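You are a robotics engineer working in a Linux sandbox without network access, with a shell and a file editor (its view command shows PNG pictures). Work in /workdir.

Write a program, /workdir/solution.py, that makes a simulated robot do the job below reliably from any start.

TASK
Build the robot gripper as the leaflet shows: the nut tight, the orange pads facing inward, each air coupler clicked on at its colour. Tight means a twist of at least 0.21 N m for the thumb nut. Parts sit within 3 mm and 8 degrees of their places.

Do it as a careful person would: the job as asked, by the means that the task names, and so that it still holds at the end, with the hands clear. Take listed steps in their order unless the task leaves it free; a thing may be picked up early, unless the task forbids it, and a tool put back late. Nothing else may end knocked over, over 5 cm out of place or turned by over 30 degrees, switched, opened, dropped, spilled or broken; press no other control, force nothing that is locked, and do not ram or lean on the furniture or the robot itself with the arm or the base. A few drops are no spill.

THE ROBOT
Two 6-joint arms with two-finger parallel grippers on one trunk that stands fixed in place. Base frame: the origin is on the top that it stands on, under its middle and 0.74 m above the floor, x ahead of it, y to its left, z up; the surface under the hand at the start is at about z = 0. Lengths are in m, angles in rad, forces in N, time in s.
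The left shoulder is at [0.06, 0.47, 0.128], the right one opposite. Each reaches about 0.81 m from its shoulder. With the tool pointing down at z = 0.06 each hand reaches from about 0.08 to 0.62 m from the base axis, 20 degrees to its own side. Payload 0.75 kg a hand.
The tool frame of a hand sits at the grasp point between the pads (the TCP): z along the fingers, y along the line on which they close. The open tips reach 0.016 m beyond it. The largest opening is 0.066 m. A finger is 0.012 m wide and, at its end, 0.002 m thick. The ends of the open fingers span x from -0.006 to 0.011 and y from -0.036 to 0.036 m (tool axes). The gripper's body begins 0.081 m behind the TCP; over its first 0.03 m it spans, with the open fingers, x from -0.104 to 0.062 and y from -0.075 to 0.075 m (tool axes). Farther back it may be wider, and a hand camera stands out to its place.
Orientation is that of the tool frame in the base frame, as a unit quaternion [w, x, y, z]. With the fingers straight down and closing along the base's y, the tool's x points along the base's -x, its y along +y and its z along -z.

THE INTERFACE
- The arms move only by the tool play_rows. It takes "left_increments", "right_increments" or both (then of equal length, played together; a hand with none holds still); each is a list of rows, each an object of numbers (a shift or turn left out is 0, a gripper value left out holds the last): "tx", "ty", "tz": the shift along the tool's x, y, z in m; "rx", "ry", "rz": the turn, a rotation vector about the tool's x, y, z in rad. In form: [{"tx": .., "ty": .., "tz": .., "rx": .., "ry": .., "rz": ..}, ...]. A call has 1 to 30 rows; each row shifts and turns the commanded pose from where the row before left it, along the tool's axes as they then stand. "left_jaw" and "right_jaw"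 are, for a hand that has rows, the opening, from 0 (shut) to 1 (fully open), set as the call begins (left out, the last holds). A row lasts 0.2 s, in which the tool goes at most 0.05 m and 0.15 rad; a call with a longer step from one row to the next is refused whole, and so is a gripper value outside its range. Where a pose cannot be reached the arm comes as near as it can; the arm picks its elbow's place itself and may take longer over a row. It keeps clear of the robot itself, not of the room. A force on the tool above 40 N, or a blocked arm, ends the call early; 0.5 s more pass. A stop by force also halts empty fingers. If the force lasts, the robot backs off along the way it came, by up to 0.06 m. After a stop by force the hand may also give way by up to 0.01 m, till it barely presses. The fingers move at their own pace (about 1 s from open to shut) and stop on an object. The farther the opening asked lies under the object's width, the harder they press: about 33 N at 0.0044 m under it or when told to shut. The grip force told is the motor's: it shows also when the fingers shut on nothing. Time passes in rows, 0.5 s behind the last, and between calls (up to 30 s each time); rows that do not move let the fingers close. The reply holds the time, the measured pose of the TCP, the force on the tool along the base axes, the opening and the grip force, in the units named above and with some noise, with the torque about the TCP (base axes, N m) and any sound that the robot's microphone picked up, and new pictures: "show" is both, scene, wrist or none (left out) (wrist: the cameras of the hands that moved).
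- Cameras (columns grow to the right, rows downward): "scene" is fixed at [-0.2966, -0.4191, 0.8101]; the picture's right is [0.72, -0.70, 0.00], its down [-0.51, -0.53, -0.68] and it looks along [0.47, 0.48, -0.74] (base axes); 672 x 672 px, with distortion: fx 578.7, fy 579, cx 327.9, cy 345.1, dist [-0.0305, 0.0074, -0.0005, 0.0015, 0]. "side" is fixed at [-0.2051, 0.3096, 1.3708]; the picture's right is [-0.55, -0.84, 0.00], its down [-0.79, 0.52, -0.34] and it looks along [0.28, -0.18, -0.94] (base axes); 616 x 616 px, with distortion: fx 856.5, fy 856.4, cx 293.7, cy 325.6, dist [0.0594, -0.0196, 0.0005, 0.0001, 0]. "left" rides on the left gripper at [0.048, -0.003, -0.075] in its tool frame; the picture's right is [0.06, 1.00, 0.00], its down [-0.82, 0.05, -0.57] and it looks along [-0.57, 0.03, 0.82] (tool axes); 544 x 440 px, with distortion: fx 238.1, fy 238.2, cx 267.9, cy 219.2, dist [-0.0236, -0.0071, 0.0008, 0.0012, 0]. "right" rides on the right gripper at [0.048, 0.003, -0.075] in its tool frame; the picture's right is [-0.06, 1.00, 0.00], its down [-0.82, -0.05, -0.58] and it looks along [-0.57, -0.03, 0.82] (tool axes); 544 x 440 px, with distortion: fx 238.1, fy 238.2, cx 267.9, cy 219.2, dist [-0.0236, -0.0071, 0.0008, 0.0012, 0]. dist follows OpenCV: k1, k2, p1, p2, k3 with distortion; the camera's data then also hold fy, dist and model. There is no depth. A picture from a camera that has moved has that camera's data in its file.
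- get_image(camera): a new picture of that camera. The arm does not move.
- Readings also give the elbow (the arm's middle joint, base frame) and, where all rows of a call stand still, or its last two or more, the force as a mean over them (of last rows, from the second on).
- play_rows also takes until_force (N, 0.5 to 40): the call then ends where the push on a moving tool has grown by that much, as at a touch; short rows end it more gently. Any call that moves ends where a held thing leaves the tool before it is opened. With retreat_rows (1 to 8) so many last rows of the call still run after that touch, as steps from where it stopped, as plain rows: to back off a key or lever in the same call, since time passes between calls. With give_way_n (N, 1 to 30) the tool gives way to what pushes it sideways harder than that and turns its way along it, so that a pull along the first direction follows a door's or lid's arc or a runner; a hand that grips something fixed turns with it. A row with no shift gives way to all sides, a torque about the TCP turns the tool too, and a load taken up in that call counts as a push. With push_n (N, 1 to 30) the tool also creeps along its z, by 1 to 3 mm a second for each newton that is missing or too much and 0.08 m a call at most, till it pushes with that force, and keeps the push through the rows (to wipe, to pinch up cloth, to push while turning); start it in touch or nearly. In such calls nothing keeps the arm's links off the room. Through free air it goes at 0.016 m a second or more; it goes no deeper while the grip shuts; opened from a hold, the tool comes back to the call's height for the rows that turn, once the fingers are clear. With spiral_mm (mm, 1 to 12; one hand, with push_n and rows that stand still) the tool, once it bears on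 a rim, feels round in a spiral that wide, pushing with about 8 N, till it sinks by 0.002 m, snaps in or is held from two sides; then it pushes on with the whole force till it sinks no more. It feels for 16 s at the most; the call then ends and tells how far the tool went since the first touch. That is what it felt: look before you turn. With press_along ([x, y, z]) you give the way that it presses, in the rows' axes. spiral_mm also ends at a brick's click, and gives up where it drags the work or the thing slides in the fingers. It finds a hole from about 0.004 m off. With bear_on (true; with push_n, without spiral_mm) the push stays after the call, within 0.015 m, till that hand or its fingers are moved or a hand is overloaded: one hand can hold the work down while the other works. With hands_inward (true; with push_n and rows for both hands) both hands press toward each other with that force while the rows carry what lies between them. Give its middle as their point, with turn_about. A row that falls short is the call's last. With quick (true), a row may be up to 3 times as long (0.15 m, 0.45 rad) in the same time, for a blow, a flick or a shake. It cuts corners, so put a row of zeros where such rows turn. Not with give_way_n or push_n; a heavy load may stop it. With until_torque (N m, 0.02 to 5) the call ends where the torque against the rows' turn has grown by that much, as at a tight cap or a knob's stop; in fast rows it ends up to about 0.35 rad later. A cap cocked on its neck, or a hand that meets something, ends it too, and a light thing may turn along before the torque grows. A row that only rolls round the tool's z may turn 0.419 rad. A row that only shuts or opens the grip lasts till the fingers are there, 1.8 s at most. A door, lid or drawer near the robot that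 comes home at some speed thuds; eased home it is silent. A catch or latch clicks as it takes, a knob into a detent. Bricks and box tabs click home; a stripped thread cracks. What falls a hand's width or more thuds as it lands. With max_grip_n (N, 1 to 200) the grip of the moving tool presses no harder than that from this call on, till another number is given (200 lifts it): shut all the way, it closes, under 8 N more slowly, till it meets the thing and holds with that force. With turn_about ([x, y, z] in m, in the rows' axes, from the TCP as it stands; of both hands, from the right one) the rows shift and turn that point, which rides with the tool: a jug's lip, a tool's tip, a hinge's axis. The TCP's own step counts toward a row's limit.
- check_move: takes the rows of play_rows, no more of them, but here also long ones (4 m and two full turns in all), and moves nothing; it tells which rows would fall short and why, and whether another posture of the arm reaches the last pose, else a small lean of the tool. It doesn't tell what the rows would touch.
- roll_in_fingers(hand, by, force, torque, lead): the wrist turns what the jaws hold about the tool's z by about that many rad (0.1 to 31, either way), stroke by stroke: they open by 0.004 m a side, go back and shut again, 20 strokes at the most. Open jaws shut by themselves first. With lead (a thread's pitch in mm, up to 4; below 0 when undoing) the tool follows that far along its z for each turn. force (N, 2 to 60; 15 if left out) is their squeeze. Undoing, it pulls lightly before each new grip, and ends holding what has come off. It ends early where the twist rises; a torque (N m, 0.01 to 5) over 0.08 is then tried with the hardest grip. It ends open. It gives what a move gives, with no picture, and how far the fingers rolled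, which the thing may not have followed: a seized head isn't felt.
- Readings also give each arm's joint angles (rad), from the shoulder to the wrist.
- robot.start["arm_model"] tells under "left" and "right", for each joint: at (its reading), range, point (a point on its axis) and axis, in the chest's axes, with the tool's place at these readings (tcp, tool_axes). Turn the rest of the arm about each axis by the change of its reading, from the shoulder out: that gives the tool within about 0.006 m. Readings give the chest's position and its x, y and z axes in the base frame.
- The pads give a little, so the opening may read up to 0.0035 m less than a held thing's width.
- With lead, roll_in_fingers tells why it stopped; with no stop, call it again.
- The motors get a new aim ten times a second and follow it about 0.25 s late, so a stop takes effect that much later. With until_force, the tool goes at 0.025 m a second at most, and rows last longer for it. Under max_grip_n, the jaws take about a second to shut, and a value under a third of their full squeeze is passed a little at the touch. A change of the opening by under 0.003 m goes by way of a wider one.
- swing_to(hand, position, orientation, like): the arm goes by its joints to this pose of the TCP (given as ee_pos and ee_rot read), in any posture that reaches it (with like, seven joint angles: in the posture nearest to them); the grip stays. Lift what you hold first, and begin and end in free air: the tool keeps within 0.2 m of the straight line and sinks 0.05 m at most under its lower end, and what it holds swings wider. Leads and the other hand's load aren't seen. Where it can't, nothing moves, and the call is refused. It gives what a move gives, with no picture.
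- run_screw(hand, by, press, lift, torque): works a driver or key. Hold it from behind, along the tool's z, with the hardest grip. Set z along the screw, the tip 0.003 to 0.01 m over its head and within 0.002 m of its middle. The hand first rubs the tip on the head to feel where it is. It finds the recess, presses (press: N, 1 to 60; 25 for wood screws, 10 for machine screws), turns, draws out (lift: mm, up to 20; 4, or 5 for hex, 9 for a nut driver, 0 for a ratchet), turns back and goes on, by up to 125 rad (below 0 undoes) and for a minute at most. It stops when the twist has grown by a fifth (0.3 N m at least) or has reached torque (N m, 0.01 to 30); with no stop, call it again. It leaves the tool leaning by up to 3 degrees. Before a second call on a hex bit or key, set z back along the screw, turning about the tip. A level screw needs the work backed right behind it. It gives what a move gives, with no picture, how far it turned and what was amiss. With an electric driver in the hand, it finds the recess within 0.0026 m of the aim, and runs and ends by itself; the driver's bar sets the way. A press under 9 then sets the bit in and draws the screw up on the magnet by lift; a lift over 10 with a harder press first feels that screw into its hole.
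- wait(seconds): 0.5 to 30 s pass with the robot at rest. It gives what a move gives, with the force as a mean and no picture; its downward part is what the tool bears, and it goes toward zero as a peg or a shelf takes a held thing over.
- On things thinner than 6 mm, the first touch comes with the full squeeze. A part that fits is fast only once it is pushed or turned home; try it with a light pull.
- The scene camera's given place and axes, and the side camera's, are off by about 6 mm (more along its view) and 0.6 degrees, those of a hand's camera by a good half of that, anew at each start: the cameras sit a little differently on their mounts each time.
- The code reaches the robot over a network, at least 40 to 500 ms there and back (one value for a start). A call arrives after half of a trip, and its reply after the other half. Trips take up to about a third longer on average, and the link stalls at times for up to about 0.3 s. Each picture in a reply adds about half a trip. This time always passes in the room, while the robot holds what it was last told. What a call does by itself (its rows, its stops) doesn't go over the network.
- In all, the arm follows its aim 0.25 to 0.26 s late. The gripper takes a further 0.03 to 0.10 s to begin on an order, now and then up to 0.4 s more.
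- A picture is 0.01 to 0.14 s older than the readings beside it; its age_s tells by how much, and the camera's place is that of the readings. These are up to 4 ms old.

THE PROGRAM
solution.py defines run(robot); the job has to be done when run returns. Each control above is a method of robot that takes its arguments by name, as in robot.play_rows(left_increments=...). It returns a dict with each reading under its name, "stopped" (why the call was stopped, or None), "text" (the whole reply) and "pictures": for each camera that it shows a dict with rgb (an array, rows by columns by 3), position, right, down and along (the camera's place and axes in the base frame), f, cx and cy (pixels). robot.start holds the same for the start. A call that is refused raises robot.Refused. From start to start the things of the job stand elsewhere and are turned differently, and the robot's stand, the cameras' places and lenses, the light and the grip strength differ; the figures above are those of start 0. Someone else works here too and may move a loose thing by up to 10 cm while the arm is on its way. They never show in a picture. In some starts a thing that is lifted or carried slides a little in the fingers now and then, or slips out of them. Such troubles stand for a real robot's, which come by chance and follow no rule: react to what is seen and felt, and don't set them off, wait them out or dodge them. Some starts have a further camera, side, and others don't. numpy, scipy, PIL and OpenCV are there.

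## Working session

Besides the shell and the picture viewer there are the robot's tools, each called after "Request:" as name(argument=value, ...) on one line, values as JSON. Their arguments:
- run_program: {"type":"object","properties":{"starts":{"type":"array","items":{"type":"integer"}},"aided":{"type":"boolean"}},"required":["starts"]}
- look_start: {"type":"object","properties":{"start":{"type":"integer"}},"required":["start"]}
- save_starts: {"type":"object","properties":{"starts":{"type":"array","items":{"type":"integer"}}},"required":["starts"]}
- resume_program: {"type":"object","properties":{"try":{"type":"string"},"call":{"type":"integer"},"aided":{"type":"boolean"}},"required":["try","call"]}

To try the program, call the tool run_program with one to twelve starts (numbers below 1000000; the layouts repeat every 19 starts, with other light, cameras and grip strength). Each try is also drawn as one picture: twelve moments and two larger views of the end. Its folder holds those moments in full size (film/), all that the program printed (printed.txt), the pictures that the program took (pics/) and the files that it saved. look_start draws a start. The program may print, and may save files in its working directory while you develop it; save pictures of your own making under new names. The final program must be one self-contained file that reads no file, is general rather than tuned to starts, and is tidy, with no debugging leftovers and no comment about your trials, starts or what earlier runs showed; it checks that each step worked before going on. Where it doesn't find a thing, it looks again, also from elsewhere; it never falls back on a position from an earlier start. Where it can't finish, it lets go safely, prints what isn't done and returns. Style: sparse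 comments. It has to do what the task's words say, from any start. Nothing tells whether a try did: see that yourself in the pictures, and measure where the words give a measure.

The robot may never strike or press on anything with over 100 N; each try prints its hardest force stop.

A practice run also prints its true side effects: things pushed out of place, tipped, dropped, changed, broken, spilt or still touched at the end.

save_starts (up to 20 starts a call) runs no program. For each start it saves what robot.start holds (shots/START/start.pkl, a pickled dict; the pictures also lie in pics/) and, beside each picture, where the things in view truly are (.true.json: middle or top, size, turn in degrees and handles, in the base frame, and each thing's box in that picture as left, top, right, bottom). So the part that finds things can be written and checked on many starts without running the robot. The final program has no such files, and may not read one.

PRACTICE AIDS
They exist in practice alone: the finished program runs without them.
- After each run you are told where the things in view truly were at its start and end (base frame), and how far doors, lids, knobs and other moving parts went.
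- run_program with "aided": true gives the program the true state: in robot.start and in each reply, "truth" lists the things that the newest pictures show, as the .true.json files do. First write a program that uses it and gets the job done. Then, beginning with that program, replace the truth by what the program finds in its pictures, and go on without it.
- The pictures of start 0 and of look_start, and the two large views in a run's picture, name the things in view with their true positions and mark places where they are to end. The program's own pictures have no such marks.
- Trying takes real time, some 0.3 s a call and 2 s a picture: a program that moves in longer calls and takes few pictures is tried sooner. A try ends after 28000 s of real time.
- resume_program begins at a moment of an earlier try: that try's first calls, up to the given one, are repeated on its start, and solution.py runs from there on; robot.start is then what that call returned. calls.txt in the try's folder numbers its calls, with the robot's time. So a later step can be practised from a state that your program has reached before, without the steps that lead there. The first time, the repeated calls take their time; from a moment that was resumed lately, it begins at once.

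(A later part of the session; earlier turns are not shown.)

View /workdir/v/a.png

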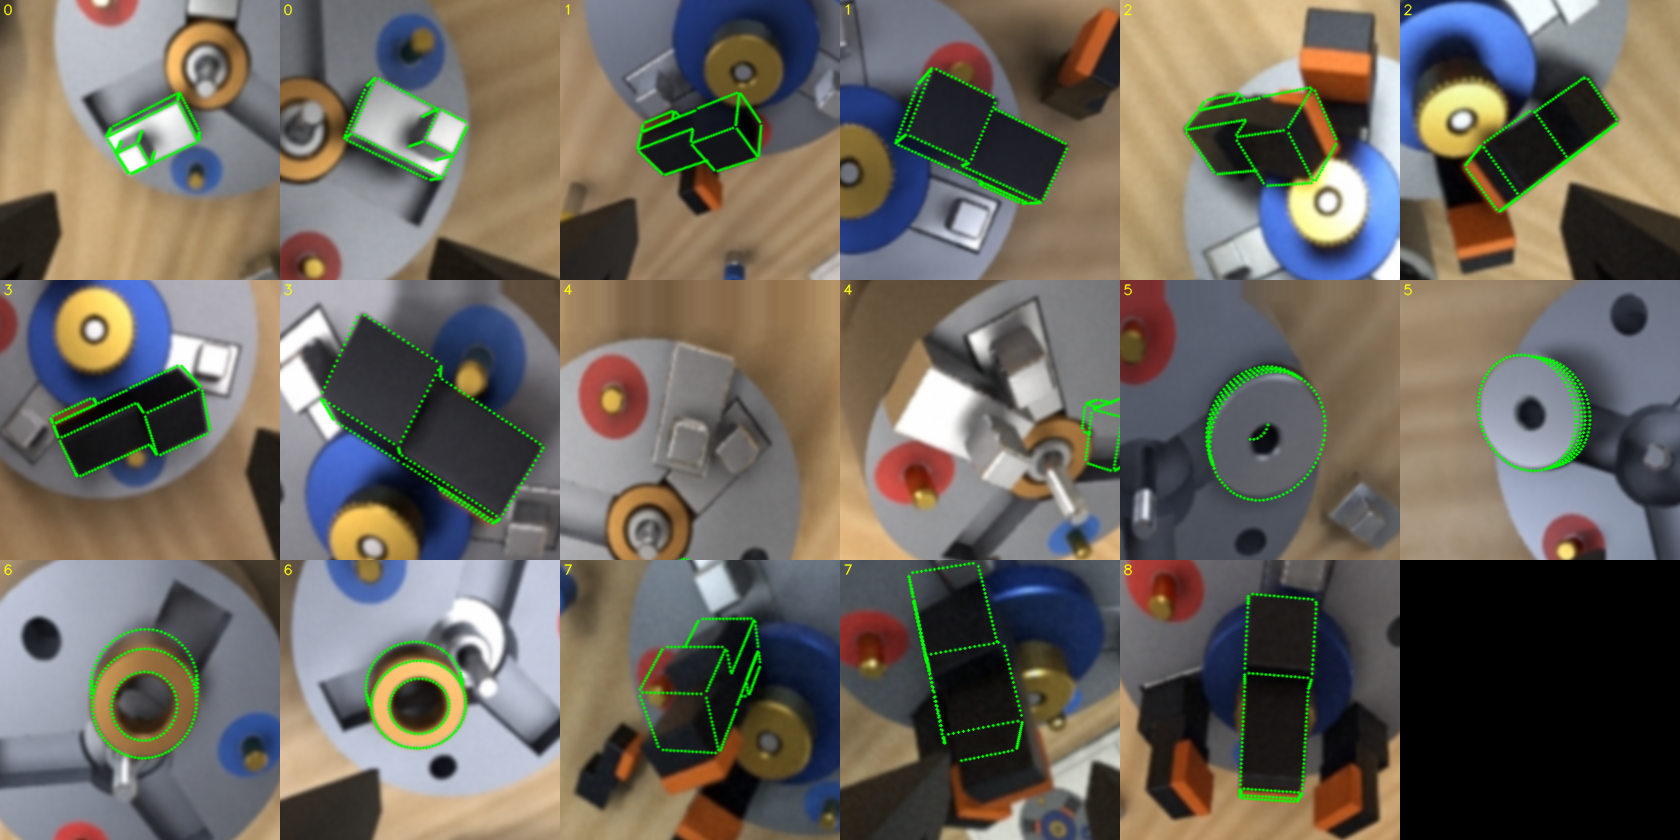

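```bash
cd /workdir; wc -l lib_*.py solution.py; cat b.sh mk.py; cat lib_perch.py
```

```text
   263 lib_arm.py
    66 lib_cal.py
    55 lib_dev.py
   297 lib_geo.py
   492 lib_job.py
   110 lib_parts.py
    73 lib_perch.py
   242 lib_plan.py
   260 lib_see.py
  1858 solution.py
  3716 total
python3 mk.py lib_geo.py lib_parts.py lib_arm.py lib_see.py lib_perch.py lib_cal.py lib_plan.py lib_job.py lib_dev.py "$@"
import sys,re
out=''
for f in sys.argv[1:]:
    out+=re.sub(r'(?m)^from (vis0|kin0|lib\w*) import \*\n','',open(f).read())+'\n'
open('solution.py','w').write(out)
from lib_see import *


class Evidence:
    """What a view shows of a part's colours and of edges that the assembly doesn't account for."""

    def __init__(self, view, solids, shape):
        self.view, self.shape, self.tints = view, shape, np.unique(shape.tints)
        explained, alike = np.zeros((2,) + view.covered.shape, np.uint8)
        placed = [(inv(view.T) @ T, solid, -.12) for T, solid in solids]
        for T, solid, _ in placed:
            for mask, P in ((explained, visible(view, T, solid, placed)[:, 0]),
                            (alike, solid.skin[np.isin(solid.tints, self.tints)])):
                for u, v in view.project(carry(T, P)).round().astype(int):
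                    cv2.circle(mask, (u, v), 3, 1, -1)
        g = sum((cv2.Sobel(layer, -1, 1, 0) + 1j * cv2.Sobel(layer, -1, 0, 1)) ** 2 for layer in cv2.split(view.img))
        g *= (1 - .8 * explained) * (view.covered == 0) / (np.abs(g) + 64 ** 2)
        self.edges = np.dstack([g.real, g.imag]).astype(np.float32)
        layers = [colours(view)[tint] for tint in self.tints]
        layers = [np.minimum((layer + .7 * (sum(layers) - layer)) * 2 - 1, 1 - alike) * (view.covered == 0) for layer in layers]
        self.colours = np.dstack(layers + layers[:1]).astype(np.float32)

    def score(self, R, p, blur):
        """How well each of many poses agrees with it."""
        def pixels(P):
            return view.project(P.astype(np.float32) @ R.transpose(0, 2, 1) + p[:, None])

        view, shape, into = self.view, self.shape, inv(self.view.T)
        R, p = (into[:3, :3] @ R).astype(np.float32), carry(into, p).astype(np.float32)
        eye = -np.einsum('nij,ni->nj', R, p) / norm(p, axis=1, keepdims=True)
        E = shape.corners[np.linspace(0, len(shape.corners) - 1, 90).astype(int)]
        uv = pixels(E[:, 0])
        along = np.exp(1j * np.angle((pixels(E[:, 0] + E[:, 1]) - uv) @ [1, 1j]))
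        across = -(view.sample(uv, cv2.GaussianBlur(self.edges, (0, 0), blur)) @ [1, 1j] / along ** 2).real
        some = np.linspace(0, len(shape.skin) - 1, 90).astype(int)
        seen = view.sample(pixels(shape.skin[some]), cv2.GaussianBlur(self.colours, (0, 0), blur))
        seen = seen[:, np.arange(90), np.searchsorted(self.tints, shape.tints[some])]
        return ((1 + blur) * across * (eye @ shape.normals(E[:, 0]).T > -.6)
                + 4 * seen * np.maximum(eye @ shape.outward[some].T, 0)).mean(1)


def find_perched(views, kind, solids, seats):
    """Searches for a part that lies anyhow on the assembly, by varying the best of many random poses."""
    def cells(P):
        return tuple(np.moveaxis(np.clip((P - centre)[..., :2] / 2 + 100.5, 0, 199).astype(int), -1, 0))

    def sunk(R, p):
        P = kind.shape.skin[::len(kind.shape.skin) // 150] @ R.transpose(0, 2, 1) + p[:, None]
        return (heights[cells(P)] - P[..., 2]).max(1)

    random, centre, heights, n = np.random.default_rng(0), solids[0][0][:3, 3], np.zeros((200, 200)), 30000
    evidence = [Evidence(view, solids, kind.shape) for view in views]
    P = np.concatenate([carry(T, solid.skin) for T, solid in solids])
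    np.maximum.at(heights, cells(P), P[:, 2])
    rests = random.choice([T[:3, :3] for T in kind.rests + kind.rests[:1] * len(kind.rests)], n // 2)
    R = np.r_[Rotation.from_rotvec(np.outer(random.uniform(-np.pi, np.pi, n // 2), UP)).as_matrix() @ rests,
              Rotation.from_quat(random.normal(size=(n // 2, 4))).as_matrix()]
    spots = 62 * np.sqrt(random.uniform(size=n)) * np.exp(2j * np.pi * random.uniform(size=n))
    p = centre + np.c_[spots.real, spots.imag, np.zeros(n)] - R @ kind.middle
    p[:, 2] += sunk(R, p)
    R, p = np.r_[R, [T[:3, :3] for T in seats]], np.r_[p, [T[:3, 3] for T in seats]]
    for blur, spread, count in np.geomspace((4, 5, 500), (1, .5, 4), 24):
        depth, middles = sunk(R, p), p + R @ kind.middle
        score = np.mean([one.score(R, p, blur) for one in evidence], 0) - .02 * np.maximum(0, -depth - 3)
        order = np.argsort(-score)
        keys = np.c_[middles / 12, R[:, :, 2] * 1.2, R[:, :, 0] * 1.2 * (not kind.round)][order].round()
        best = order[np.sort(np.unique(keys, axis=0, return_index=True)[1])[:int(count)]]
        found = Part(kind, pose(p[best[0]], R[best[0]]), score[best[0]])
        parents = np.repeat(best, 4000 // len(best))
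        sizes = (spread * random.uniform(size=len(parents)) * (np.diff(parents, prepend=-1) == 0))[:, None]
        R = Rotation.from_rotvec(random.normal(size=(len(parents), 3)) * sizes * .06).as_matrix() @ R[parents]
        p = middles[parents] + random.normal(size=(len(parents), 3)) * sizes - R @ kind.middle
    return found
```

```bash
cd /workdir; cat lib_job.py
```

```text
from lib_plan import *
PAD = np.array([2., 0, TIP - 4])
# Where each hand looks from: x, y on its own side, and its forward lean in degrees.
LOOKOUTS = ((120, 310, 0), (110, 130, 0), (240, 130, 0), (370, 130, 0), (370, 130, 25), (370, 340, 25), (370, 340, 0),
            (240, 340, 0))


class Load:
    """A part in the fingers. Its hold is its pose in the tool frame."""

    def __init__(self, grasp, T):
        self.grasp, self.arm, self.kind, self.width = grasp, grasp.arm, grasp.kind, grasp.arm.opening
        off = untwist(pose(-PAD) @ inv(self.arm.tool) @ T @ inv(grasp.hold) @ pose(PAD))
        self.hold = self.anchor = about(PAD, off * [1, 0, 1, 0, 1, 0]) @ grasp.hold
        self.first, self.best = None, 0.

    def held(self):
        return self.arm.opening > self.width - 4

    def sight(self, view, start, sigmas, reaches):
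        into = inv(self.arm.mount)
        x, _, share = fit(view, lambda v: into @ about(PAD, v) @ self.anchor, self.kind.shape, start, prior(*sigmas),
                          reaches)
        return share, about(PAD, x) @ self.anchor

    def watch(self, view, jolted):
        """Follows the part if it has slid, and masks it out of the view."""
        def pixels(T):
            return view.project(carry(inv(self.arm.mount) @ T, self.kind.shape.corners[:, 0]))

        share, self.hold = self.sight(view, np.zeros(6), (1.2, .4, 1, .005, .012, .01), MEDIUM[1:])
        self.first = self.hold if self.first is None else self.first
        self.best = max(self.best, share)
        moved = norm(pixels(self.hold) - pixels(self.first), axis=1).mean()
        note('  held', share, 'px', moved, true_hold(self), self.arm.opening)
        if jolted or moved > 1.5 or share < .75 * self.best:
            found, hold = max((self.sight(view, [0, 0, dz, 0, ry, 0], (1.5, .4, 2.5, .005, .08, .01), MEDIUM)
                               for dz, ry in ((0, 0), (3, 0), (0, .12), (0, -.12))), key=lambda found: found[0])
            note('  slid?', found, (untwist(pose(-PAD) @ hold @ inv(self.anchor) @ pose(PAD)) * [1, 1, 1, 57.3, 57.3, 57.3]))
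            if found > share + .05:
                self.first = self.anchor = self.hold = hold
        show(view, inv(self.arm.mount) @ self.hold, self.kind.shape)
        view.cover(carry(inv(self.arm.mount) @ self.hold, self.kind.shape.skin))


class Job:
    def __init__(self, robot):
        self.arms = [Arm(robot, side) for side in ('left', 'right')]
        self.scene = Scene(self.arms)
        self.active = self.load = None
        self.turned, self.tight = 0., False

    def check_grip(self):
        if self.load and not self.load.held():
            raise Trouble('it slipped out of the fingers')

    def travel(self, arm, goal):
        if self.active not in (None, arm):
            self.park(self.active)
        self.active = arm
        load = self.load and carry(self.load.hold, self.load.kind.shape.corners[::12, 0])
        for q in route(arm, self.scene, goal, load):
            if np.abs(q - arm.q).max() > 0.01 or not arm.synced:
                arm.swing(q)
                self.check_grip()

    def park(self, arm):
        self.travel(arm, parked_pose(arm))
        self.active = None

    def look(self, jolted=False):
        view = self.active.look()
        self.check_grip()
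        if self.load:
            self.load.watch(view, jolted)
        return view

    def look_from(self, arm, T):
        """The view from a tool pose, or None if the hand can't get there."""
        T = drawn_in(arm, T, 0)
        try:
            if min(self.scene.gaps(T, FULL_OPENING)) > 15:
                self.travel(arm, T)
                return arm.look()
        except Trouble as trouble:
            note('no view', T[:3, 3], trouble)
            pass
        return None

    def look_around(self, turn):
        """Each hand's pictures of its side of the table, with its camera turned outward by so many quarters."""
        pictures = []
        for arm in self.arms[::-1] if self.active is self.arms[1] else self.arms:
            arm.grip(FULL_OPENING)
            side = np.sign(arm.shoulder[1])
            for x, y, lean in LOOKOUTS:
                R = rot([0, -lean * DEG, 0]) @ rot(UP * side * turn * np.pi / 2) @ DOWN
                if self.look_from(arm, pose((x, y * side, 240), R)):
                    pictures.append((arm, arm.reply))
                    note('SURVEY', arm.side)
        return pictures

    def locate_body(self, views):
        T, share = max((find_body(view, self.scene.fitted, self.scene.fixtures()) for view in views),
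                       key=lambda found: found[1], default=(None, 0))
        note('BODY', share, T is not None and np.r_[T[:3, 3], yaw_of(T) / DEG])
        if share < .45:
            raise Trouble('the body is not in sight')
        self.scene.body = levelled(T, UP * TOP)

    def take_stock(self, views, near=None):
        """Lists the loose parts from the views: all of them, or those round a part that was known before."""
        def wanted(seed):
            return (near is None or norm(seed - near.middle) < 70) and all(norm(seed - p.middle) > 16 for p in sure)

        scene, sure = self.scene, []
        found = [] if near is None else [find_again(view, near) for view in views]
        kept = [] if near is None else [part for part in scene.loose if part is not near]
        for toppled in (False, True):
            for kind in dict.fromkeys(ORDER):
                if sum(part.kind is kind for part in sure) < len(scene.missing(kind)):
                    rests = kind.rests[1:] if toppled else kind.rests[:1]
                    found += spot(views, kind, rests, wanted, scene.assembly() + scene.fixtures())
            scene.loose = []
            for part in sorted(found, key=lambda part: -part.score) + kept:
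                if (part.score > 1.1 and not any(map(part.overlaps, scene.loose))
                        and sum(other.kind is part.kind for other in scene.loose) < len(scene.missing(part.kind))):
                    scene.loose.append(part)
            sure = [part for part in scene.loose if part.score > 1.45]
        note('STOCK', len(views), len(sure), stock(self, near and near.middle))

    def survey(self, kind):
        """Looks over the table, and from further sides while a part of this kind is not accounted for."""
        views = []
        for turn in (0, 1, -1, 2):
            views += [arm.view(reply) for arm, reply in self.look_around(turn)]
            try:
                self.locate_body(views)
            except Trouble:
                continue
            self.take_stock(views)
            if not self.scene.lacks(kind):
                return

    def body_views(self, arm):
        """Tool poses, far apart by the joints, from which the camera sees the body."""
        centre, options = self.scene.body[:3, 3] + UP * TOP, []
        out = centre - arm.shoulder
        facing = rot(UP * np.arctan2(out[1], out[0]))
        for lean, side, roll in product((-10, 5, 20, 35), (-15, 0, 15), (-130, -65, 0, 65, 130)):
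            R = facing @ rot([side * DEG, -lean * DEG, 0]) @ rot(UP * roll * DEG) @ DOWN
            T = pose(centre - R @ [10, 0, 95], R)
            q = arm.solve(T) if arm.stretch(T) < 0.97 else None
            if q is not None and arm.room(q) > 0.2 and min(self.scene.gaps(T, FULL_OPENING)) > 35:
                options.append((np.r_[q[:3] * 2, R[:, 2] * 3, q[5] * .5], T))
        if not options:
            return []
        middle = np.mean([key for key, _ in options], 0)
        chosen = [min(options, key=lambda o: norm(o[0] - middle))]
        while len(chosen) < min(6, len(options)):
            chosen.append(max(options, key=lambda o: min(norm(o[0] - key) for key, _ in chosen)))
        return [raised(chosen[0][1], 30)] + [T for _, T in sorted(chosen[1:], key=lambda o: o[0][-1])]

    def calibrate(self):
        scene, known = self.scene, Calibration(self.arms, self.scene.body)
        for arm in self.arms[::-1]:
            for i, T in enumerate(self.body_views(arm)):
                view = self.look_from(arm, T)
                if view:
                    known.of_fingers += sight_fingers(arm, view) if i < 3 else []
                    known.of_body += (sight_body(arm, view, scene.body)
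                                      or sight_body(arm, view, find_body(view, [], scene.fixtures())[0]))
                    scene.body = known.solve() if known.of_body else scene.body
        note('CAL', repr(known.z.round(4).tolist()))
        note('calibrated', len(known.of_body), known.error, scene.body[:2, 3])
        if len(known.of_body) < 6 or known.error > 1.5:
            raise Trouble('the sightings of the body do not agree')

    def prepare(self):
        """Learns the table's layout and the arms' errors."""
        for arm in self.arms:
            self.park(arm)
        for turn in (0, -1, 0, 1):
            try:
                pictures = self.look_around(turn)
                views = [arm.view(reply) for arm, reply in pictures]
                self.scene.table = self.scene.table or Table(views)
                self.locate_body(views)
                self.calibrate()
            except Trouble as trouble:
                note('TROUBLE preparing', trouble)
                continue
            views = [arm.view(reply) for arm, reply in pictures]
            self.scene.table = Table(views)
            return self.take_stock(views)
        raise Trouble('the body could not be made out')

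    def choose(self, kind):
        parts = [part for part in self.scene.loose if part.kind is kind]
        if not parts:
            raise Trouble('it is not in sight')
        for planner, among in ((plan_fit, [part for part in parts if part.upright]), (plan_shift, parts)):
            plan = min((planner(self.arms, self.scene, part) for part in among), key=lambda plan: plan.cost, default=Plan())
            if plan.grasp:
                return plan
        raise Trouble('no hand can get at it')

    def pick(self, plan):
        scene, grasp, old = self.scene, plan.grasp, plan.part
        arm, kind = grasp.arm, grasp.kind
        arm.grip(grasp.opening)
        self.travel(arm, grasp.hover(plan.start))
        self.take_stock([arm.look()], old)
        near = [part for part in scene.loose if part.kind is kind and norm(part.middle - old.middle) < 70]
        if not near:
            raise Trouble('it is no longer there')
        part = min(near, key=lambda part: norm(part.middle - old.middle))
        T = min(spins(kind, part.T), key=lambda T: norm(T[:3, :3] - plan.start[:3, :3]))
        if (norm(part.middle - old.middle) > 15 or norm(T[:3, :3] - plan.start[:3, :3]) > .5
                or grasp.pick_strain(scene, part, T) == np.inf):
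            return False
        arm.line(grasp.poised(T), 8, show='wrist')
        still = kind.round and abs(T[2, 2]) > .95
        S, share = refit(arm.look(), T, kind.shape, carry(T, kind.waist), (4, 4, .7, .003, .003, .003 if still else .1),
                         MEDIUM, scene.solids(part))
        note('  seen', part.score, part.middle - old.middle, share, untwist(inv(T) @ S))
        if share < 0.35:
            raise Trouble('it is no longer there')
        goal = S @ inv(grasp.hold)
        arm.line(goal, 8)
        arm.line_up(PAD, carry(goal, PAD), 0, 0.8)
        arm.relax()
        arm.grip(0, show='wrist')
        note('  grip', arm.opening, untwist(inv(goal) @ arm.tool)[:3])
        if not grasp.width - 4.5 < arm.opening < grasp.width + 2:
            raise Trouble('the grasp missed')
        scene.loose.remove(part)
        self.load = Load(grasp.square(), S)
        self.look()
        arm.line(raised(arm.tool, 20), 8, show='wrist')
        self.look()
        return True

    def set_down(self, T):
        load, arm = self.load, self.active
        self.travel(arm, raised(T, 40) @ inv(load.hold))
        self.look()
        tool = T @ inv(load.hold)
        arm.line(raised(tool, 6), 8)
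        arm.line_up(PAD, carry(tool, PAD), 4, 1.5)
        arm.dip(PAD, 8)
        self.check_grip()
        arm.relax()
        self.load = None
        arm.grip(load.grasp.opening)
        arm.line(load.grasp.poised(T), 8)
        arm.line(load.grasp.hover(T), 8, show='wrist')
        self.take_stock([arm.look()], Part(load.kind, T))

    def track_body(self, view, seat, reaches=MEDIUM):
        """Keeps the body's pose true to the view, above all at a seat. Returns how far that seat has moved."""
        scene, pivot = self.scene, np.r_[seat[:2, 3], TOP]
        before = carry(scene.body, pivot)
        for search in (False, True):
            if search:
                self.locate_body([view])
            T, share = refit(view, scene.body, BODY, carry(scene.body, pivot), (3, 3, 1, .003, .003, .03), reaches,
                             scene.assembly()[1:])
            note('  body', share, carry(T, pivot) - before)
            if share > 0.5:
                scene.body = levelled(T, pivot)
                return norm(carry(scene.body, pivot) - before)
        raise Trouble('the body is not in sight')

    def over(self, seat, height):
        """The tool pose that has the load in line with the seat, its foot at that height."""
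        return self.scene.body @ raised(seat, height - seat[2, 3]) @ inv(self.load.hold)

    def foot(self):
        return (self.active.tool @ self.load.hold)[2, 3]

    def enter(self, seat):
        """Brings the load over its seat and sets it a little way in."""
        arm, gate = self.active, self.load.kind.gate
        for _ in range(3):
            self.travel(arm, self.over(seat, self.scene.top() + 14))
            if self.track_body(self.look(), seat, COARSE[1:]) < 6:
                break
        if self.load.grasp.seat_strain(self.scene, seat) == np.inf:
            raise Trouble('this hand cannot reach the seat')
        for attempt in range(3):
            for height in [gate + 15] * int(self.foot() > gate + 25) + [gate + 6]:
                arm.line(self.over(seat, height), 5, show='wrist')
                self.track_body(self.look(), seat)
            point = self.load.hold[:3, 3]
            arm.line_up(point, carry(self.over(seat, gate), point), 4, 0.35)
            note(' hover', error(self, seat))
            arm.dip(point, self.foot() - gate + 7)
            note(' dip', self.foot() - gate, error(self, seat))
            self.check_grip()
            if self.foot() > gate - 2.5 and attempt:
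                arm.feel()
                note(' spiral', self.foot() - gate, error(self, seat))
            if self.foot() < gate - 2.5:
                return
            arm.line(self.over(seat, gate + 10), 4, show='wrist')
            self.track_body(self.look(jolted=True), seat, COARSE[1:])
        raise Trouble('it does not go in')

    def push(self, seat):
        """Takes the load the rest of the way down."""
        arm, kind = self.active, self.load.kind
        floor, stalls = seat[2, 3] + kind.short, 0
        while self.foot() > floor + (1.5 if stalls == 0 else 4) and stalls < 3:
            if stalls:
                arm.feel()
                note(' spiral', error(self, seat))
            before = self.foot()
            arm.line(self.over(seat, max(before - 9, floor - 4)), 2.5, touching=True)
            note(' push', error(self, seat), arm.reply.get('heard'))
            self.check_grip()
            stalls += before - self.foot() < 1.5
        for depth in (7, 11, 15) if kind in COUPLERS else (7,) if kind is PISTON else ():
            if not arm.clicked:
                arm.line(self.over(seat, floor - depth), 2, touching=True)
                note(' more', error(self, seat), arm.reply.get('heard'))

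    def clear_out(self, part):
        arm = self.active
        top = max(TOP, part.T[2, 3] + part.kind.short + part.kind.shape.height)
        arm.line(raised(arm.tool, top + 12 - carry(arm.tool, UP * TIP)[2]), 5)
        arm.grip(45, show='wrist')

    def inspect(self, part):
        """How far a fitted part stands above its seat; None if it doesn't show there."""
        scene, view = self.scene, self.look()
        self.track_body(view, part.T)
        T = scene.body @ part.T
        others = [(S, shape) for S, shape in scene.assembly() if norm(S - T) > 1]
        S, share = max((refit(view, raised(T, h), part.kind.shape, T[:3, 3], (.6, .6, 4, .02, .02, .01), MEDIUM, others)
                        for h in (0, 7)), key=lambda found: found[1] - .015 * abs(found[0][2, 3] - T[2, 3]))
        note(' DONE', share, untwist(inv(T) @ S)[:3], truth_of(self.active.reply, part))
        return S[2, 3] - T[2, 3] if share > .3 else None

    def press(self, part, proud):
        """Presses a part home with the fingertips. Returns how far it stays above its seat."""
        arm, kind = self.active, part.kind
        top = carry(self.scene.body @ part.T, np.r_[kind.waist[:2], kind.shape.height])
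        tip = np.array([2., 0, TIP])
        arm.grip(max(0, kind.widths[0] - 7.5))
        arm.line_up(tip, top, proud + 5, .5)
        arm.dip(tip, proud + 5 + (14 if kind in COUPLERS else 8))
        proud = carry(arm.tool, tip)[2] - top[2]
        note(' press', carry(arm.tool, tip) - top, arm.reply.get('heard'))
        self.clear_out(part)
        return proud

    def insert(self, seat):
        arm, load = self.active, self.load
        kind, part = load.kind, Part(load.kind, seat)
        arm.clicked = False
        self.enter(seat)
        self.push(seat)
        felt = self.foot() - seat[2, 3] - kind.short
        arm.relax()
        self.load = None
        arm.grip(load.width + (3.5 if kind is PISTON else 6))
        self.scene.fitted.append(part)
        self.clear_out(part)
        seen = self.inspect(part)
        if kind is NUT or seen is not None and seen < 3 and felt < 2 and (arm.clicked or kind not in COUPLERS):
            return
        note('DOUBT', felt, seen, arm.clicked)
        proud = self.press(part, max(seen or 0, felt, 0))
        if abs(proud) > 3.5 or kind in COUPLERS and not arm.clicked:
            note('UNSURE', kind.name)

    def snug(self, idle):
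        """Turns the nut on in small steps. Returns the greatest twist that it took."""
        arm, twists, start = self.active, [0.], self.active.tool[:2, 3]
        while len(twists) < 14 and arm.room(arm.q) > .06 and norm(arm.tool[:2, 3] - start) < 1.5:
            arm.roll(.035, .02)
            twists.append(arm.roll_torque() - idle)
            if np.mean(twists[-2:]) > .28:
                break
        note(' snug', np.array(twists), idle, arm.reply.get('heard'))
        return max(np.convolve(twists, [.5, .5]))

    def tighten(self, kind):
        scene, nut, pad, idle, twists = self.scene, self.scene.fitted[-1], UP * (TIP - 4.5), [.04], []
        options = [(Grasp(arm, NUT, NUT.handles[0], 0).seat_strain(scene, seat) - (arm is self.active) * .5, arm, seat)
                   for arm in self.arms for seat in spins(NUT, nut.T)[::3]]
        _, arm, seat = min(options, key=lambda option: option[0])
        arm.grip(38)
        self.travel(arm, scene.body @ raised(seat, NUT.short + 40) @ pose(NUT.waist, DOWN) @ pose(-pad))
        self.track_body(self.look(), seat, COARSE[1:])
        arm.line(scene.body @ raised(seat, NUT.short) @ pose(NUT.waist, DOWN) @ pose(-pad), 6)
        for _ in range(13):
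            arm.roll(-2.85 - arm.rolled(), .41, show='wrist')
            self.track_body(self.look(), seat)
            height = max(0, NUT.short - self.turned * PITCH / (2 * np.pi))
            arm.line_up(pad, carry(scene.body @ raised(seat, height), NUT.waist), 0, .55)
            arm.relax()
            arm.grip(0)
            if not NUT.widths[0] - 4.5 < arm.opening < NUT.widths[0] + 2:
                raise Trouble('the nut is not between the fingers')
            arm.dip(pad, 2)
            start = arm.rolled()
            arm.roll(5.5, .2, until_torque=.14)
            self.turned += arm.rolled() - start
            note(' stroke', self.turned, arm.roll_torque(), arm.reply['stopped'] and arm.reply['stopped'][:50], arm.opening)
            if not arm.reply['stopped']:
                idle.append(arm.roll_torque())
            elif self.turned > 25:
                twists.append(self.snug(np.median(idle)))
                self.tight = max(twists) > (.27, .23, .21)[min(len(twists), 3) - 1]
            arm.relax()
            arm.grip(38)
            if self.tight:
                break
        self.clear_out(nut)
        self.inspect(nut)
        if not self.tight:
            raise Trouble('the nut does not come tight')
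        return True

    def recover(self):
        """Gets the hand up and free; what it still holds goes back on the table."""
        arm, load = self.active, self.load
        if arm is None:
            return
        if load:
            arm.grip(0)
        if not load or not load.held():
            self.load = None
            arm.grip(min(FULL_OPENING, arm.opening + 8))
        low = self.foot() if self.load else carry(arm.tool, UP * TIP)[2]
        if low < 70:
            arm.line(raised(arm.tool, min(45, 85 - low)), 6)
        if self.load:
            self.check_grip()
            strain, T = load.grasp.place(self.scene, np.eye(4))
            if T is None:
                raise Trouble('there is no place to put it')
            self.set_down(T)

    def persist(self, kind, step):
        """Tries a step until it reports being done, with a new look round after each trouble."""
        troubles, fresh, self.scene.mishaps = 0, True, []
        for _ in range(20):
            try:
                if not fresh:
                    self.recover()
                    self.survey(kind)
                    fresh = True
                if step(kind):
                    return
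            except Trouble as trouble:
                note('TROUBLE', trouble, self.active and self.active.reply['stopped'])
                troubles, fresh = troubles + 1, False
                if troubles > 7:
                    raise
                self.scene.mishaps += [self.active.tool] if self.active else []
        raise Trouble('it keeps going wrong')

    def fit_one(self, kind):
        plan = self.choose(kind)
        note('PART', kind.name, plan.grasp.arm.side, plan.cost, plan.grasp.lean / DEG, plan.seat is None and plan.place[:3, 2:].T, plan.grasp.arm.reply['time_s'])
        if self.pick(plan):
            if plan.seat is None:
                self.set_down(plan.place)
            else:
                self.insert(plan.seat)
                return True
        return False

    def work(self):
        self.prepare()
        for kind in ORDER:
            self.persist(kind, self.fit_one)
            if kind is NUT:
                self.persist(kind, self.tighten)

    def finish(self):
        for _ in range(2):
            try:
                self.recover()
                break
            except Trouble:
                pass
        if self.active:
            self.park(self.active)
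```

```bash
cd /workdir; cat lib_plan.py lib_parts.py
```

```text
from lib_cal import *
from itertools import product
SLANTS = np.array([0, 12, -12, 24, -24, 36, -36, 44, -44, 52, -52, 60, -60]) * DEG


class Scene:
    """Where things stand. Fitted parts are given in the body's frame, loose ones in the base's."""

    def __init__(self, arms):
        self.body, self.table, self.fitted, self.loose, self.mishaps = None, None, [], [], []
        self.trunk = [(np.eye(4), Cylinder(52, (0, 100), STEEL)),
                      (pose(R=rot([0, -.25, 0])), Cylinder(35, (0, 800), STEEL))]
        for arm in arms:
            self.trunk += [(flat(*arm.shoulder[:2]), Cylinder(r, (0, h), STEEL)) for r, h in ((55, 170), (90, 25))]

    def fixtures(self):
        return self.trunk + (self.table.clutter if self.table else [])

    def assembly(self):
        if self.body is None:
            return []
        return [(self.body, BODY)] + [(self.body @ part.T, part.kind.shape) for part in self.fitted]

    def solids(self, but=None):
        return self.assembly() + [(part.T, part.kind.shape) for part in self.loose if part is not but]

    def top(self):
        return max([STUD] + [part.T[2, 3] + part.kind.shape.height for part in self.fitted])

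    def missing(self, kind):
        """The kind's empty seats, in the body's frame."""
        return [S for S in kind.seats if all(p.kind is not kind or norm(p.T[:2, 3] - S[:2, 3]) > 10 for p in self.fitted)]

    def lacks(self, kind):
        return sum(part.kind is kind for part in self.loose) < len(self.missing(kind))

    def gaps(self, T, opening, but=None, load=None):
        """The clearance of the fingers with their load, and that of the rest of the hand."""
        fingers, housing = hand_points(opening)
        if load is not None:
            fingers = np.r_[fingers, load]
        P = carry(T, np.r_[fingers, housing])
        gap = P[:, 2].copy()
        near = [(S, shape) for S, shape in self.solids(but) if norm(S[:2, 3] - T[:2, 3]) < shape.radius + 150]
        for S, solid in near + self.fixtures():
            gap = np.minimum(gap, -solid.depth(carry(inv(S), P)))
        return gap[:len(fingers)].min(), gap[len(fingers):].min()

    def free_spots(self):
        """Places on the bare table, the handiest first."""
        spots = []
        for p in np.mgrid[130:440:25, -300:301:25].reshape(2, -1).T:
            room = min([self.table.room_at(p)] + [norm(T[:2, 3] - p) - shape.radius for T, shape in self.solids()])
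            if room > 34:
                spots.append((max(0, 65 - room) / 10 + norm(p - self.body[:2, 3]) / 100 + abs(p[0] - 270) / 100, p))
        return [p for _, p in sorted(spots, key=lambda spot: spot[0])]


def spins(kind, T):
    """The poses that come to the same as T."""
    return [T @ flat(yaw=a) for a in np.arange(18) * np.pi / 9] if kind.round and abs(T[2, 2]) > .95 else [T]


class Grasp:
    """A hand on one of a part's handles, leaning about the line on which it closes.

    cant: how far that line is tipped as the hand comes down; the part settles square between the pads.
    """

    def __init__(self, arm, kind, handle, lean, cant=0.):
        self.arm, self.kind, self.handle, self.lean, self.width = arm, kind, handle, lean, handle.width
        shallow = min(4 * abs(np.sin(lean)), 1.5 + 2 * abs(np.cos(lean)))
        R = handle.R @ DOWN @ rot([0, lean, 0]) @ rot([cant, 0, 0])
        self.hold = pose((2, 0, TIP - 4.5 + shallow)) @ inv(pose(handle.at, R))
        self.opening = min(FULL_OPENING, self.width + 14)

    def square(self):
        return Grasp(self.arm, self.kind, self.handle, self.lean)

    def strain(self, scene, tool, above, opening, but):
        """How awkward it is to bring the tool down from above; infinite if it can't be done."""
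        arm = self.arm
        stretch = max(arm.stretch(tool), arm.stretch(above))
        q = arm.solve(tool) if stretch < 0.99 else None
        if q is None or arm.room(q) < 0.1 or q[2] > FOLDED:
            return np.inf
        tips, housing = np.min([scene.gaps(T, opening, but) for T in (tool, (tool + above) / 2, above)], 0)
        if tips < -1 or housing < 4:
            return np.inf
        mishaps = sum(norm(tool[:3, :3] - T[:3, :3]) < .6 and norm(tool[:2, 3] - T[:2, 3]) < 60 for T in scene.mishaps)
        return (max(0, stretch - .93) * 25 + max(0, .35 - arm.room(q)) * 6 + max(0, q[2] + .2 - FOLDED) * 5 + mishaps * 1.5
                + max(0, 3 - tips) * .8 + max(0, 8 - tips) * .1 + max(0, 25 - housing) * .1)

    def poised(self, T):
        """The tool pose with the fingertips a little above the part at T."""
        top = carry(T, self.kind.shape.corners[:, 0])[:, 2].max()
        return raised(T, top + 12.5 - carry(T, self.handle.at)[2]) @ inv(self.hold)

    def hover(self, T):
        """The tool pose from which the part at T is first looked at."""
        tool = self.poised(T)
        return tool @ pose(UP * -max(20, 80 - carry(tool, UP * TIP)[2]))

    def pick_strain(self, scene, part, T):
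        return self.strain(scene, T @ inv(self.hold), self.hover(T), self.opening + 4, part)

    def seat_strain(self, scene, seat, but=None):
        tool = raised(scene.body @ seat, self.kind.short) @ inv(self.hold)
        return self.strain(scene, tool, raised(tool, scene.top() + 14 - seat[2, 3] - self.kind.short), self.width + 4, but)

    def place(self, scene, rest, but=None, onward=lambda T: 0):
        """Where to put the part down in that rest, with the strain of that and of what is to follow."""
        best = (np.inf, None)
        if carry(rest @ inv(self.hold), hand_points(self.opening)[1])[:, 2].min() < 4:
            return best
        for count, p in enumerate(scene.free_spots()[:40]):
            for yaw in np.arange(12) * np.pi / 6:
                T = flat(*p, yaw) @ rest
                strain = self.strain(scene, T @ inv(self.hold), self.hover(T), self.opening, but) + count * .1
                if strain < best[0]:
                    best = min(best, (strain + onward(T), T), key=lambda o: o[0])
            if best[0] < 1 + count * (.3 if rest[2, 2] > .95 else 2):
                break
        return best


class Plan:
    """Takes a part, seen as standing at start, to a seat in the body's frame or else to a place on the table."""

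    def __init__(self, cost=np.inf, grasp=None, part=None, start=None, seat=None, place=None):
        self.cost, self.grasp, self.part, self.start, self.seat, self.place = cost, grasp, part, start, seat, place


def plan_fit(arms, scene, part):
    """The least awkward way to take an upright part straight to its seat."""
    kind, best = part.kind, Plan()
    for lean in np.array([0, 12, -12, 24, -24]) * DEG:
        for arm, handle in product(arms, kind.handles[:1 if kind.round else 4]):
            grasp, handicap = Grasp(arm, kind, handle, lean), abs(lean) * 8 + handle.handicap
            if handicap > best.cost:
                continue
            cost, start = min(((grasp.pick_strain(scene, part, T), T) for T in spins(kind, part.T)), key=lambda o: o[0])
            for seat in [T for S in scene.missing(kind) for T in spins(kind, S)]:
                outward = seat[:2, 3] / max(norm(seat[:2, 3]), 1)
                total = handicap + cost + .5 * (norm(outward) + (seat @ inv(grasp.hold))[:2, 0] @ outward) ** 2
                if total < best.cost:
                    total += grasp.seat_strain(scene, seat, part)
                    best = Plan(total, grasp, part, start, seat) if total < best.cost else best
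    return best


def moves(arms, kind, T, gain, cant=0.):
    """Grasps of a part at T that can put it down more upright by that gain: handicap, grasp, start and new rest."""
    for start, handle in product(spins(kind, T), kind.handles):
        up = start[2, :3] @ handle.R
        for arm, slant in product(arms, SLANTS if abs(up[1]) < .72 else []):
            lean = wrap(slant - np.arctan2(-up[0], up[2]))
            for rest in kind.rests:
                _, sideways, rise = rest[2, :3] @ handle.R @ DOWN @ rot([0, lean, 0])
                better = rest[2, 2] - start[2, 2]
                if abs(sideways) < .3 and rise < -.54 and better > gain and (better > .2 or abs(slant) < .5):
                    handicap = handle.handicap + abs(slant) + 12 * (1 - rest[2, 2]) + 4 * abs(up[1])
                    yield handicap, Grasp(arm, kind, handle, lean, cant), start, rest


def plan_shift(arms, scene, part):
    """A way to put a part down in a handier place: upright, or else so that it can be righted from there."""
    def picks(T, gain, cants):
        found = [(handicap + grasp.pick_strain(scene, part, start), grasp, start, rest)
                 for cant in cants for handicap, grasp, start, rest in moves(arms, part.kind, T, gain, cant * DEG)]
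        return sorted((pick for pick in found if pick[0] < np.inf), key=lambda pick: pick[0])

    def onward(T):
        if T[2, 2] < .95 and T.tobytes() not in known:
            known[T.tobytes()] = min([pick[0] for pick in picks(T, .2, [0])], default=np.inf)
        return known.get(T.tobytes(), 0)

    best, known = Plan(), {}
    for gain, cants in ((-.15, [0]), (-.15, [13, -13]), (-.15, [25, -25]), (-1.1, [0, 20, -20])):
        for count, (cost, grasp, start, rest) in enumerate(picks(part.T, gain, cants)[:16]):
            if cost < best.cost and (count < 8 or not best.grasp):
                strain, place = grasp.square().place(scene, rest, part, onward)
                best = Plan(cost + strain, grasp, part, start, place=place) if cost + strain < best.cost else best
        if best.grasp:
            break
    return best


def drawn_in(arm, T, height):
    """The pose over T at that height, nearer to the shoulder where the arm is too short."""
    T = raised(T, max(0, height - T[2, 3]))
    inward = (arm.shoulder - T[:3, 3]) * [1, 1, 0]
    while arm.stretch(T) > 0.985:
        T = pose(inward / norm(inward) * 5) @ T
    return T


def route(arm, scene, goal, load=None):
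    """Joint waypoints to the tool pose goal that keep the hand and its load clear."""
    def clearance(q):
        return min(scene.gaps(arm.fk(q + arm.offsets), arm.opening, load=load))

    def slack(stops):
        worst = np.inf
        for a, b in zip([arm.q] + stops, stops):
            for u in np.linspace(0, 1, 3 + int(np.abs(b - a).max() / .08))[1:-1]:
                q = a + u * (b - a)
                p = arm.fk(q + arm.offsets)[:3, 3]
                wanted = min([22] + [gap - 2 + .15 * norm(p - at) for gap, at in ends])
                worst = min(worst, clearance(q) - wanted)
        return worst

    end, here = arm.solve(goal), arm.tool
    if end is None:
        raise Trouble('out of reach')
    ends = [(clearance(arm.q), here[:3, 3]), (clearance(end), goal[:3, 3])]
    options = [[end]]
    for height in (120, 150, 185, 230):
        up, over = arm.solve(drawn_in(arm, here, height), arm.q), arm.solve(drawn_in(arm, goal, height), end)
        if up is not None and over is not None:
            options += [[up, end], [over, end], [up, over, end]]
            ready = arm.solve(ready_pose(arm))
            for rolls in ([up[5]], [over[5]], [up[5], over[5]]) if height > 150 else []:
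                options.append([up] + [np.r_[ready[:5], roll] for roll in rolls] + [over, end])
    best = (-np.inf, None)
    for stops in sorted(options, key=len):
        room = slack(stops)
        if room >= 0:
            return stops
        best = max(best, (room, stops), key=lambda option: option[0])
    note('route slack', best[0])
    if best[0] < -14:
        raise Trouble('no clear way')
    return best[1]


def ready_pose(arm):
    return pose((230, np.sign(arm.shoulder[1]) * 290, 230), DOWN)


def parked_pose(arm):
    return pose((270, np.sign(arm.shoulder[1]) * 430, 270), DOWN)
from lib_geo import *
WOOD, STEEL, BRASS, BRONZE, BLUE, RED, ORANGE, BLACK, SHEEN, MIRROR = range(10)
TOP = 50.
STUD = 75.5
PORT = 47.1
POST = 7.3
PITCH = 1.25


def around(radius, degrees, z=0.):
    return flat(yaw=degrees * DEG) @ flat(radius, z=z)


def body_shape():
    solids = [Cylinder(62, (5, TOP), STEEL)]
    solids += [Box((0, 55), (-10.4, 10.4), (TOP - 12, TOP), 0, a * DEG) for a in (60, 180, 300)]
    solids += [Cylinder(18.3, (TOP - 28, TOP), 0), Cylinder(6.1, (TOP - 20, TOP), 0, (PORT, 0)),
               Cylinder(3.8, (TOP - 28, STUD), STEEL)]
    for angle, colour in ((120, RED), (240, BLUE)):
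        at = around(PORT, angle)[:2, 3]
        solids += [Cylinder(12.4, (TOP - 1, TOP), colour, at), Cylinder(3.8, (TOP - .5, TOP + 10.7), BRASS, at)]
    return Shape(solids, 2.2)


def coupler_shape(colour):
    return Shape([Cylinder(7.55, (.9, 17), STEEL), Cylinder(8.05, (15.8, 27), colour), Cylinder(3, (15, 27), 0)], 1.)


class Mark:
    """A patch of colour by which a part is spotted."""

    def __init__(self, tints, points):
        self.tints, self.at = tints, points.mean(0)
        self.area = np.sort(np.ptp(points, axis=0))[1:].prod() * 0.8


class Handle:
    """A place where the pads can take a part, closing along the y of the axes that this turn gives."""

    def __init__(self, at, turn, width, handicap):
        self.at, self.R, self.width, self.handicap = np.array(at, float), rot(np.array(turn) * DEG), width, handicap


class Kind:
    """A sort of part. Its frame has z up from its foot and, if it has sides, x outward once fitted.

    waist: where the pads take it; widths: its width there, closing along its y and its x;
    seats: its places in the body's frame; gate: the height of its foot at which it must be in line;
    falls: the turns (degrees about its x and y) in which it may lie when toppled;
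    short: how far above its seat it is let go.
    """

    def __init__(self, name, shape, waist, widths, seats, gate, falls, short=0.):
        self.name, self.shape, self.waist, self.widths = name, shape, np.array(waist, float), widths
        self.seats, self.gate, self.short, self.round = seats, gate, short, len(widths) == 1
        top = ORANGE if ORANGE in shape.tints else shape.tints[shape.skin[:, 2].argmax()]
        self.marks = [Mark([top], shape.skin[shape.tints == top])]
        self.marks += [Mark([SHEEN, ORANGE], shape.skin)] * int(top == ORANGE)
        self.middle = shape.skin.mean(0)
        self.handles = [Handle(waist, UP * 90 * i, widths[i % len(widths)], i % 2 * .5) for i in range(0, 4, 1 + self.round)]
        self.handles += [Handle((*waist[:2], shape.height / 2), (a, 0, 0), shape.height, 3) for a in (90, -90)]
        corners = shape.corners[:, 0]
        self.handles += [Handle((0, 0, 6), UP * a, np.ptp(corners[corners[:, 2] < 12, 1]), 4) for a in (0, 180)]
        self.rests = [np.eye(4)] + [self.lying(rot(np.r_[turn, 0] * DEG)) for turn in falls]

    def lying(self, R):
        """Its pose on the table when turned by R, with its middle over the origin."""
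        return pose(-np.r_[(R @ self.middle)[:2], (self.shape.corners[:, 0] @ R[2]).min()], R)


BODY = body_shape()
PISTON = Kind('piston', Shape([Cylinder(17.45, (0, 12.5), STEEL), Cylinder(17.45, (4.7, 8), BLACK),
                               Cylinder(8.45, (12, 26.4), STEEL), Cylinder(5.1, (-1, 26.4), 0)]),
              (0, 0, 24), [17.6], [flat(z=TOP - 28)], STUD, [(0, 90), (0, 122), (0, 180)])
RING = Kind('bronze ring', Shape([Cylinder(18.2, (0, 13), BRONZE, taper=1.4), Cylinder(10.6, (-1, 13), 0)]),
            (0, 0, 11.5), [35.6], [flat(z=TOP - 13.7)], TOP, [(0, 90)], short=7.)
SLIDE = Kind('jaw slide', Shape([Box((-17.5, 17.5), (-9.45, 9.45), (0, 12.1), STEEL),
                                 Box((POST - 5.25, POST + 5.25), (-5.2, 5.2), (11, 25.7), STEEL)]),
             (POST, 0, 19.5), [11, 11], [around(36.5, a, TOP - 12) for a in (60, 180, 300)], TOP,
             [(90, 0), (-90, 0), (106, 0), (-106, 0), (0, 90), (0, -90), (0, 110), (0, -145)])
COVER = Kind('round cover', Shape([Cylinder(27.8, (1.5, 9.7), BLUE), Cylinder(5.15, (-1, 9.7), 0)]),
             (0, 0, 7.5), [56], [flat(z=TOP)], STUD, [])
NUT = Kind('thumb nut', Shape([Cylinder(7.5, (0, 7), BRASS), Cylinder(13.35, (5.5, 8), BRASS),
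                               Cylinder(14.5, (6.3, 17), BRASS, taper=1.15), Cylinder(4.95, (-1, 17), 0)]),
           (0, 0, 11.5), [28], [flat(z=TOP + 10)], STUD, [(0, 90), (0, 180)], short=7.5)
FINGER = Kind('gripper finger', Shape([Box((-9.75, 9.75), (-9.8, 9.8), (0, 21.6), BLACK),
                                       Box((-9.2, 1.4), (-9.8, 9.8), (21, 52.5), BLACK),
                                       Box((-14.8, -9.2), (-9.8, 9.8), (34.4, 52.5), ORANGE)]),
              (-5, 0, 41.5), [20, 17], [around(36.5 + POST, a, TOP) for a in (60, 180, 300)], TOP + 14,
              [(90, 0), (-90, 0), (0, -82), (0, 105), (0, 180)])
COUPLERS = [
    Kind(name + ' air coupler', coupler_shape(colour), (0, 0, 20.5), [16], [around(PORT, angle, TOP)], TOP + 10.7,
         [(0, 90), (0, 180)]) for name, colour, angle in (('red', RED, 120), ('blue', BLUE, 240))]
SENSOR = Kind('jaw sensor', Shape([Cylinder(5.7, (1, 31), STEEL), Cylinder(5.95, (30.3, 42), BRASS)], 1.),
              (0, 0, 33.5), [12], [around(PORT, 0, TOP - 20)], TOP, [(0, 90), (0, 180)])
ORDER = [PISTON, RING, SLIDE, SLIDE, SLIDE, COVER, NUT, FINGER, FINGER, FINGER, *COUPLERS, SENSOR]


class Part:
    def __init__(self, kind, T, score=0.):
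        self.kind, self.T, self.score = kind, T, score
        self.middle, self.upright = carry(T, kind.middle), T[2, 2] > .95

    def equals(self, other):
        turn = norm((self.T - other.T)[:3, :3], axis=0)
        return norm(self.middle - other.middle) < 6 and turn[2] < .35 and (self.kind.round or turn[0] < .35)

    def overlaps(self, other):
        depths = other.kind.shape.depth(carry(inv(other.T) @ self.T, self.kind.shape.skin))
        return norm(self.middle - other.middle) < 12 or np.mean(depths > -1) > .25
```

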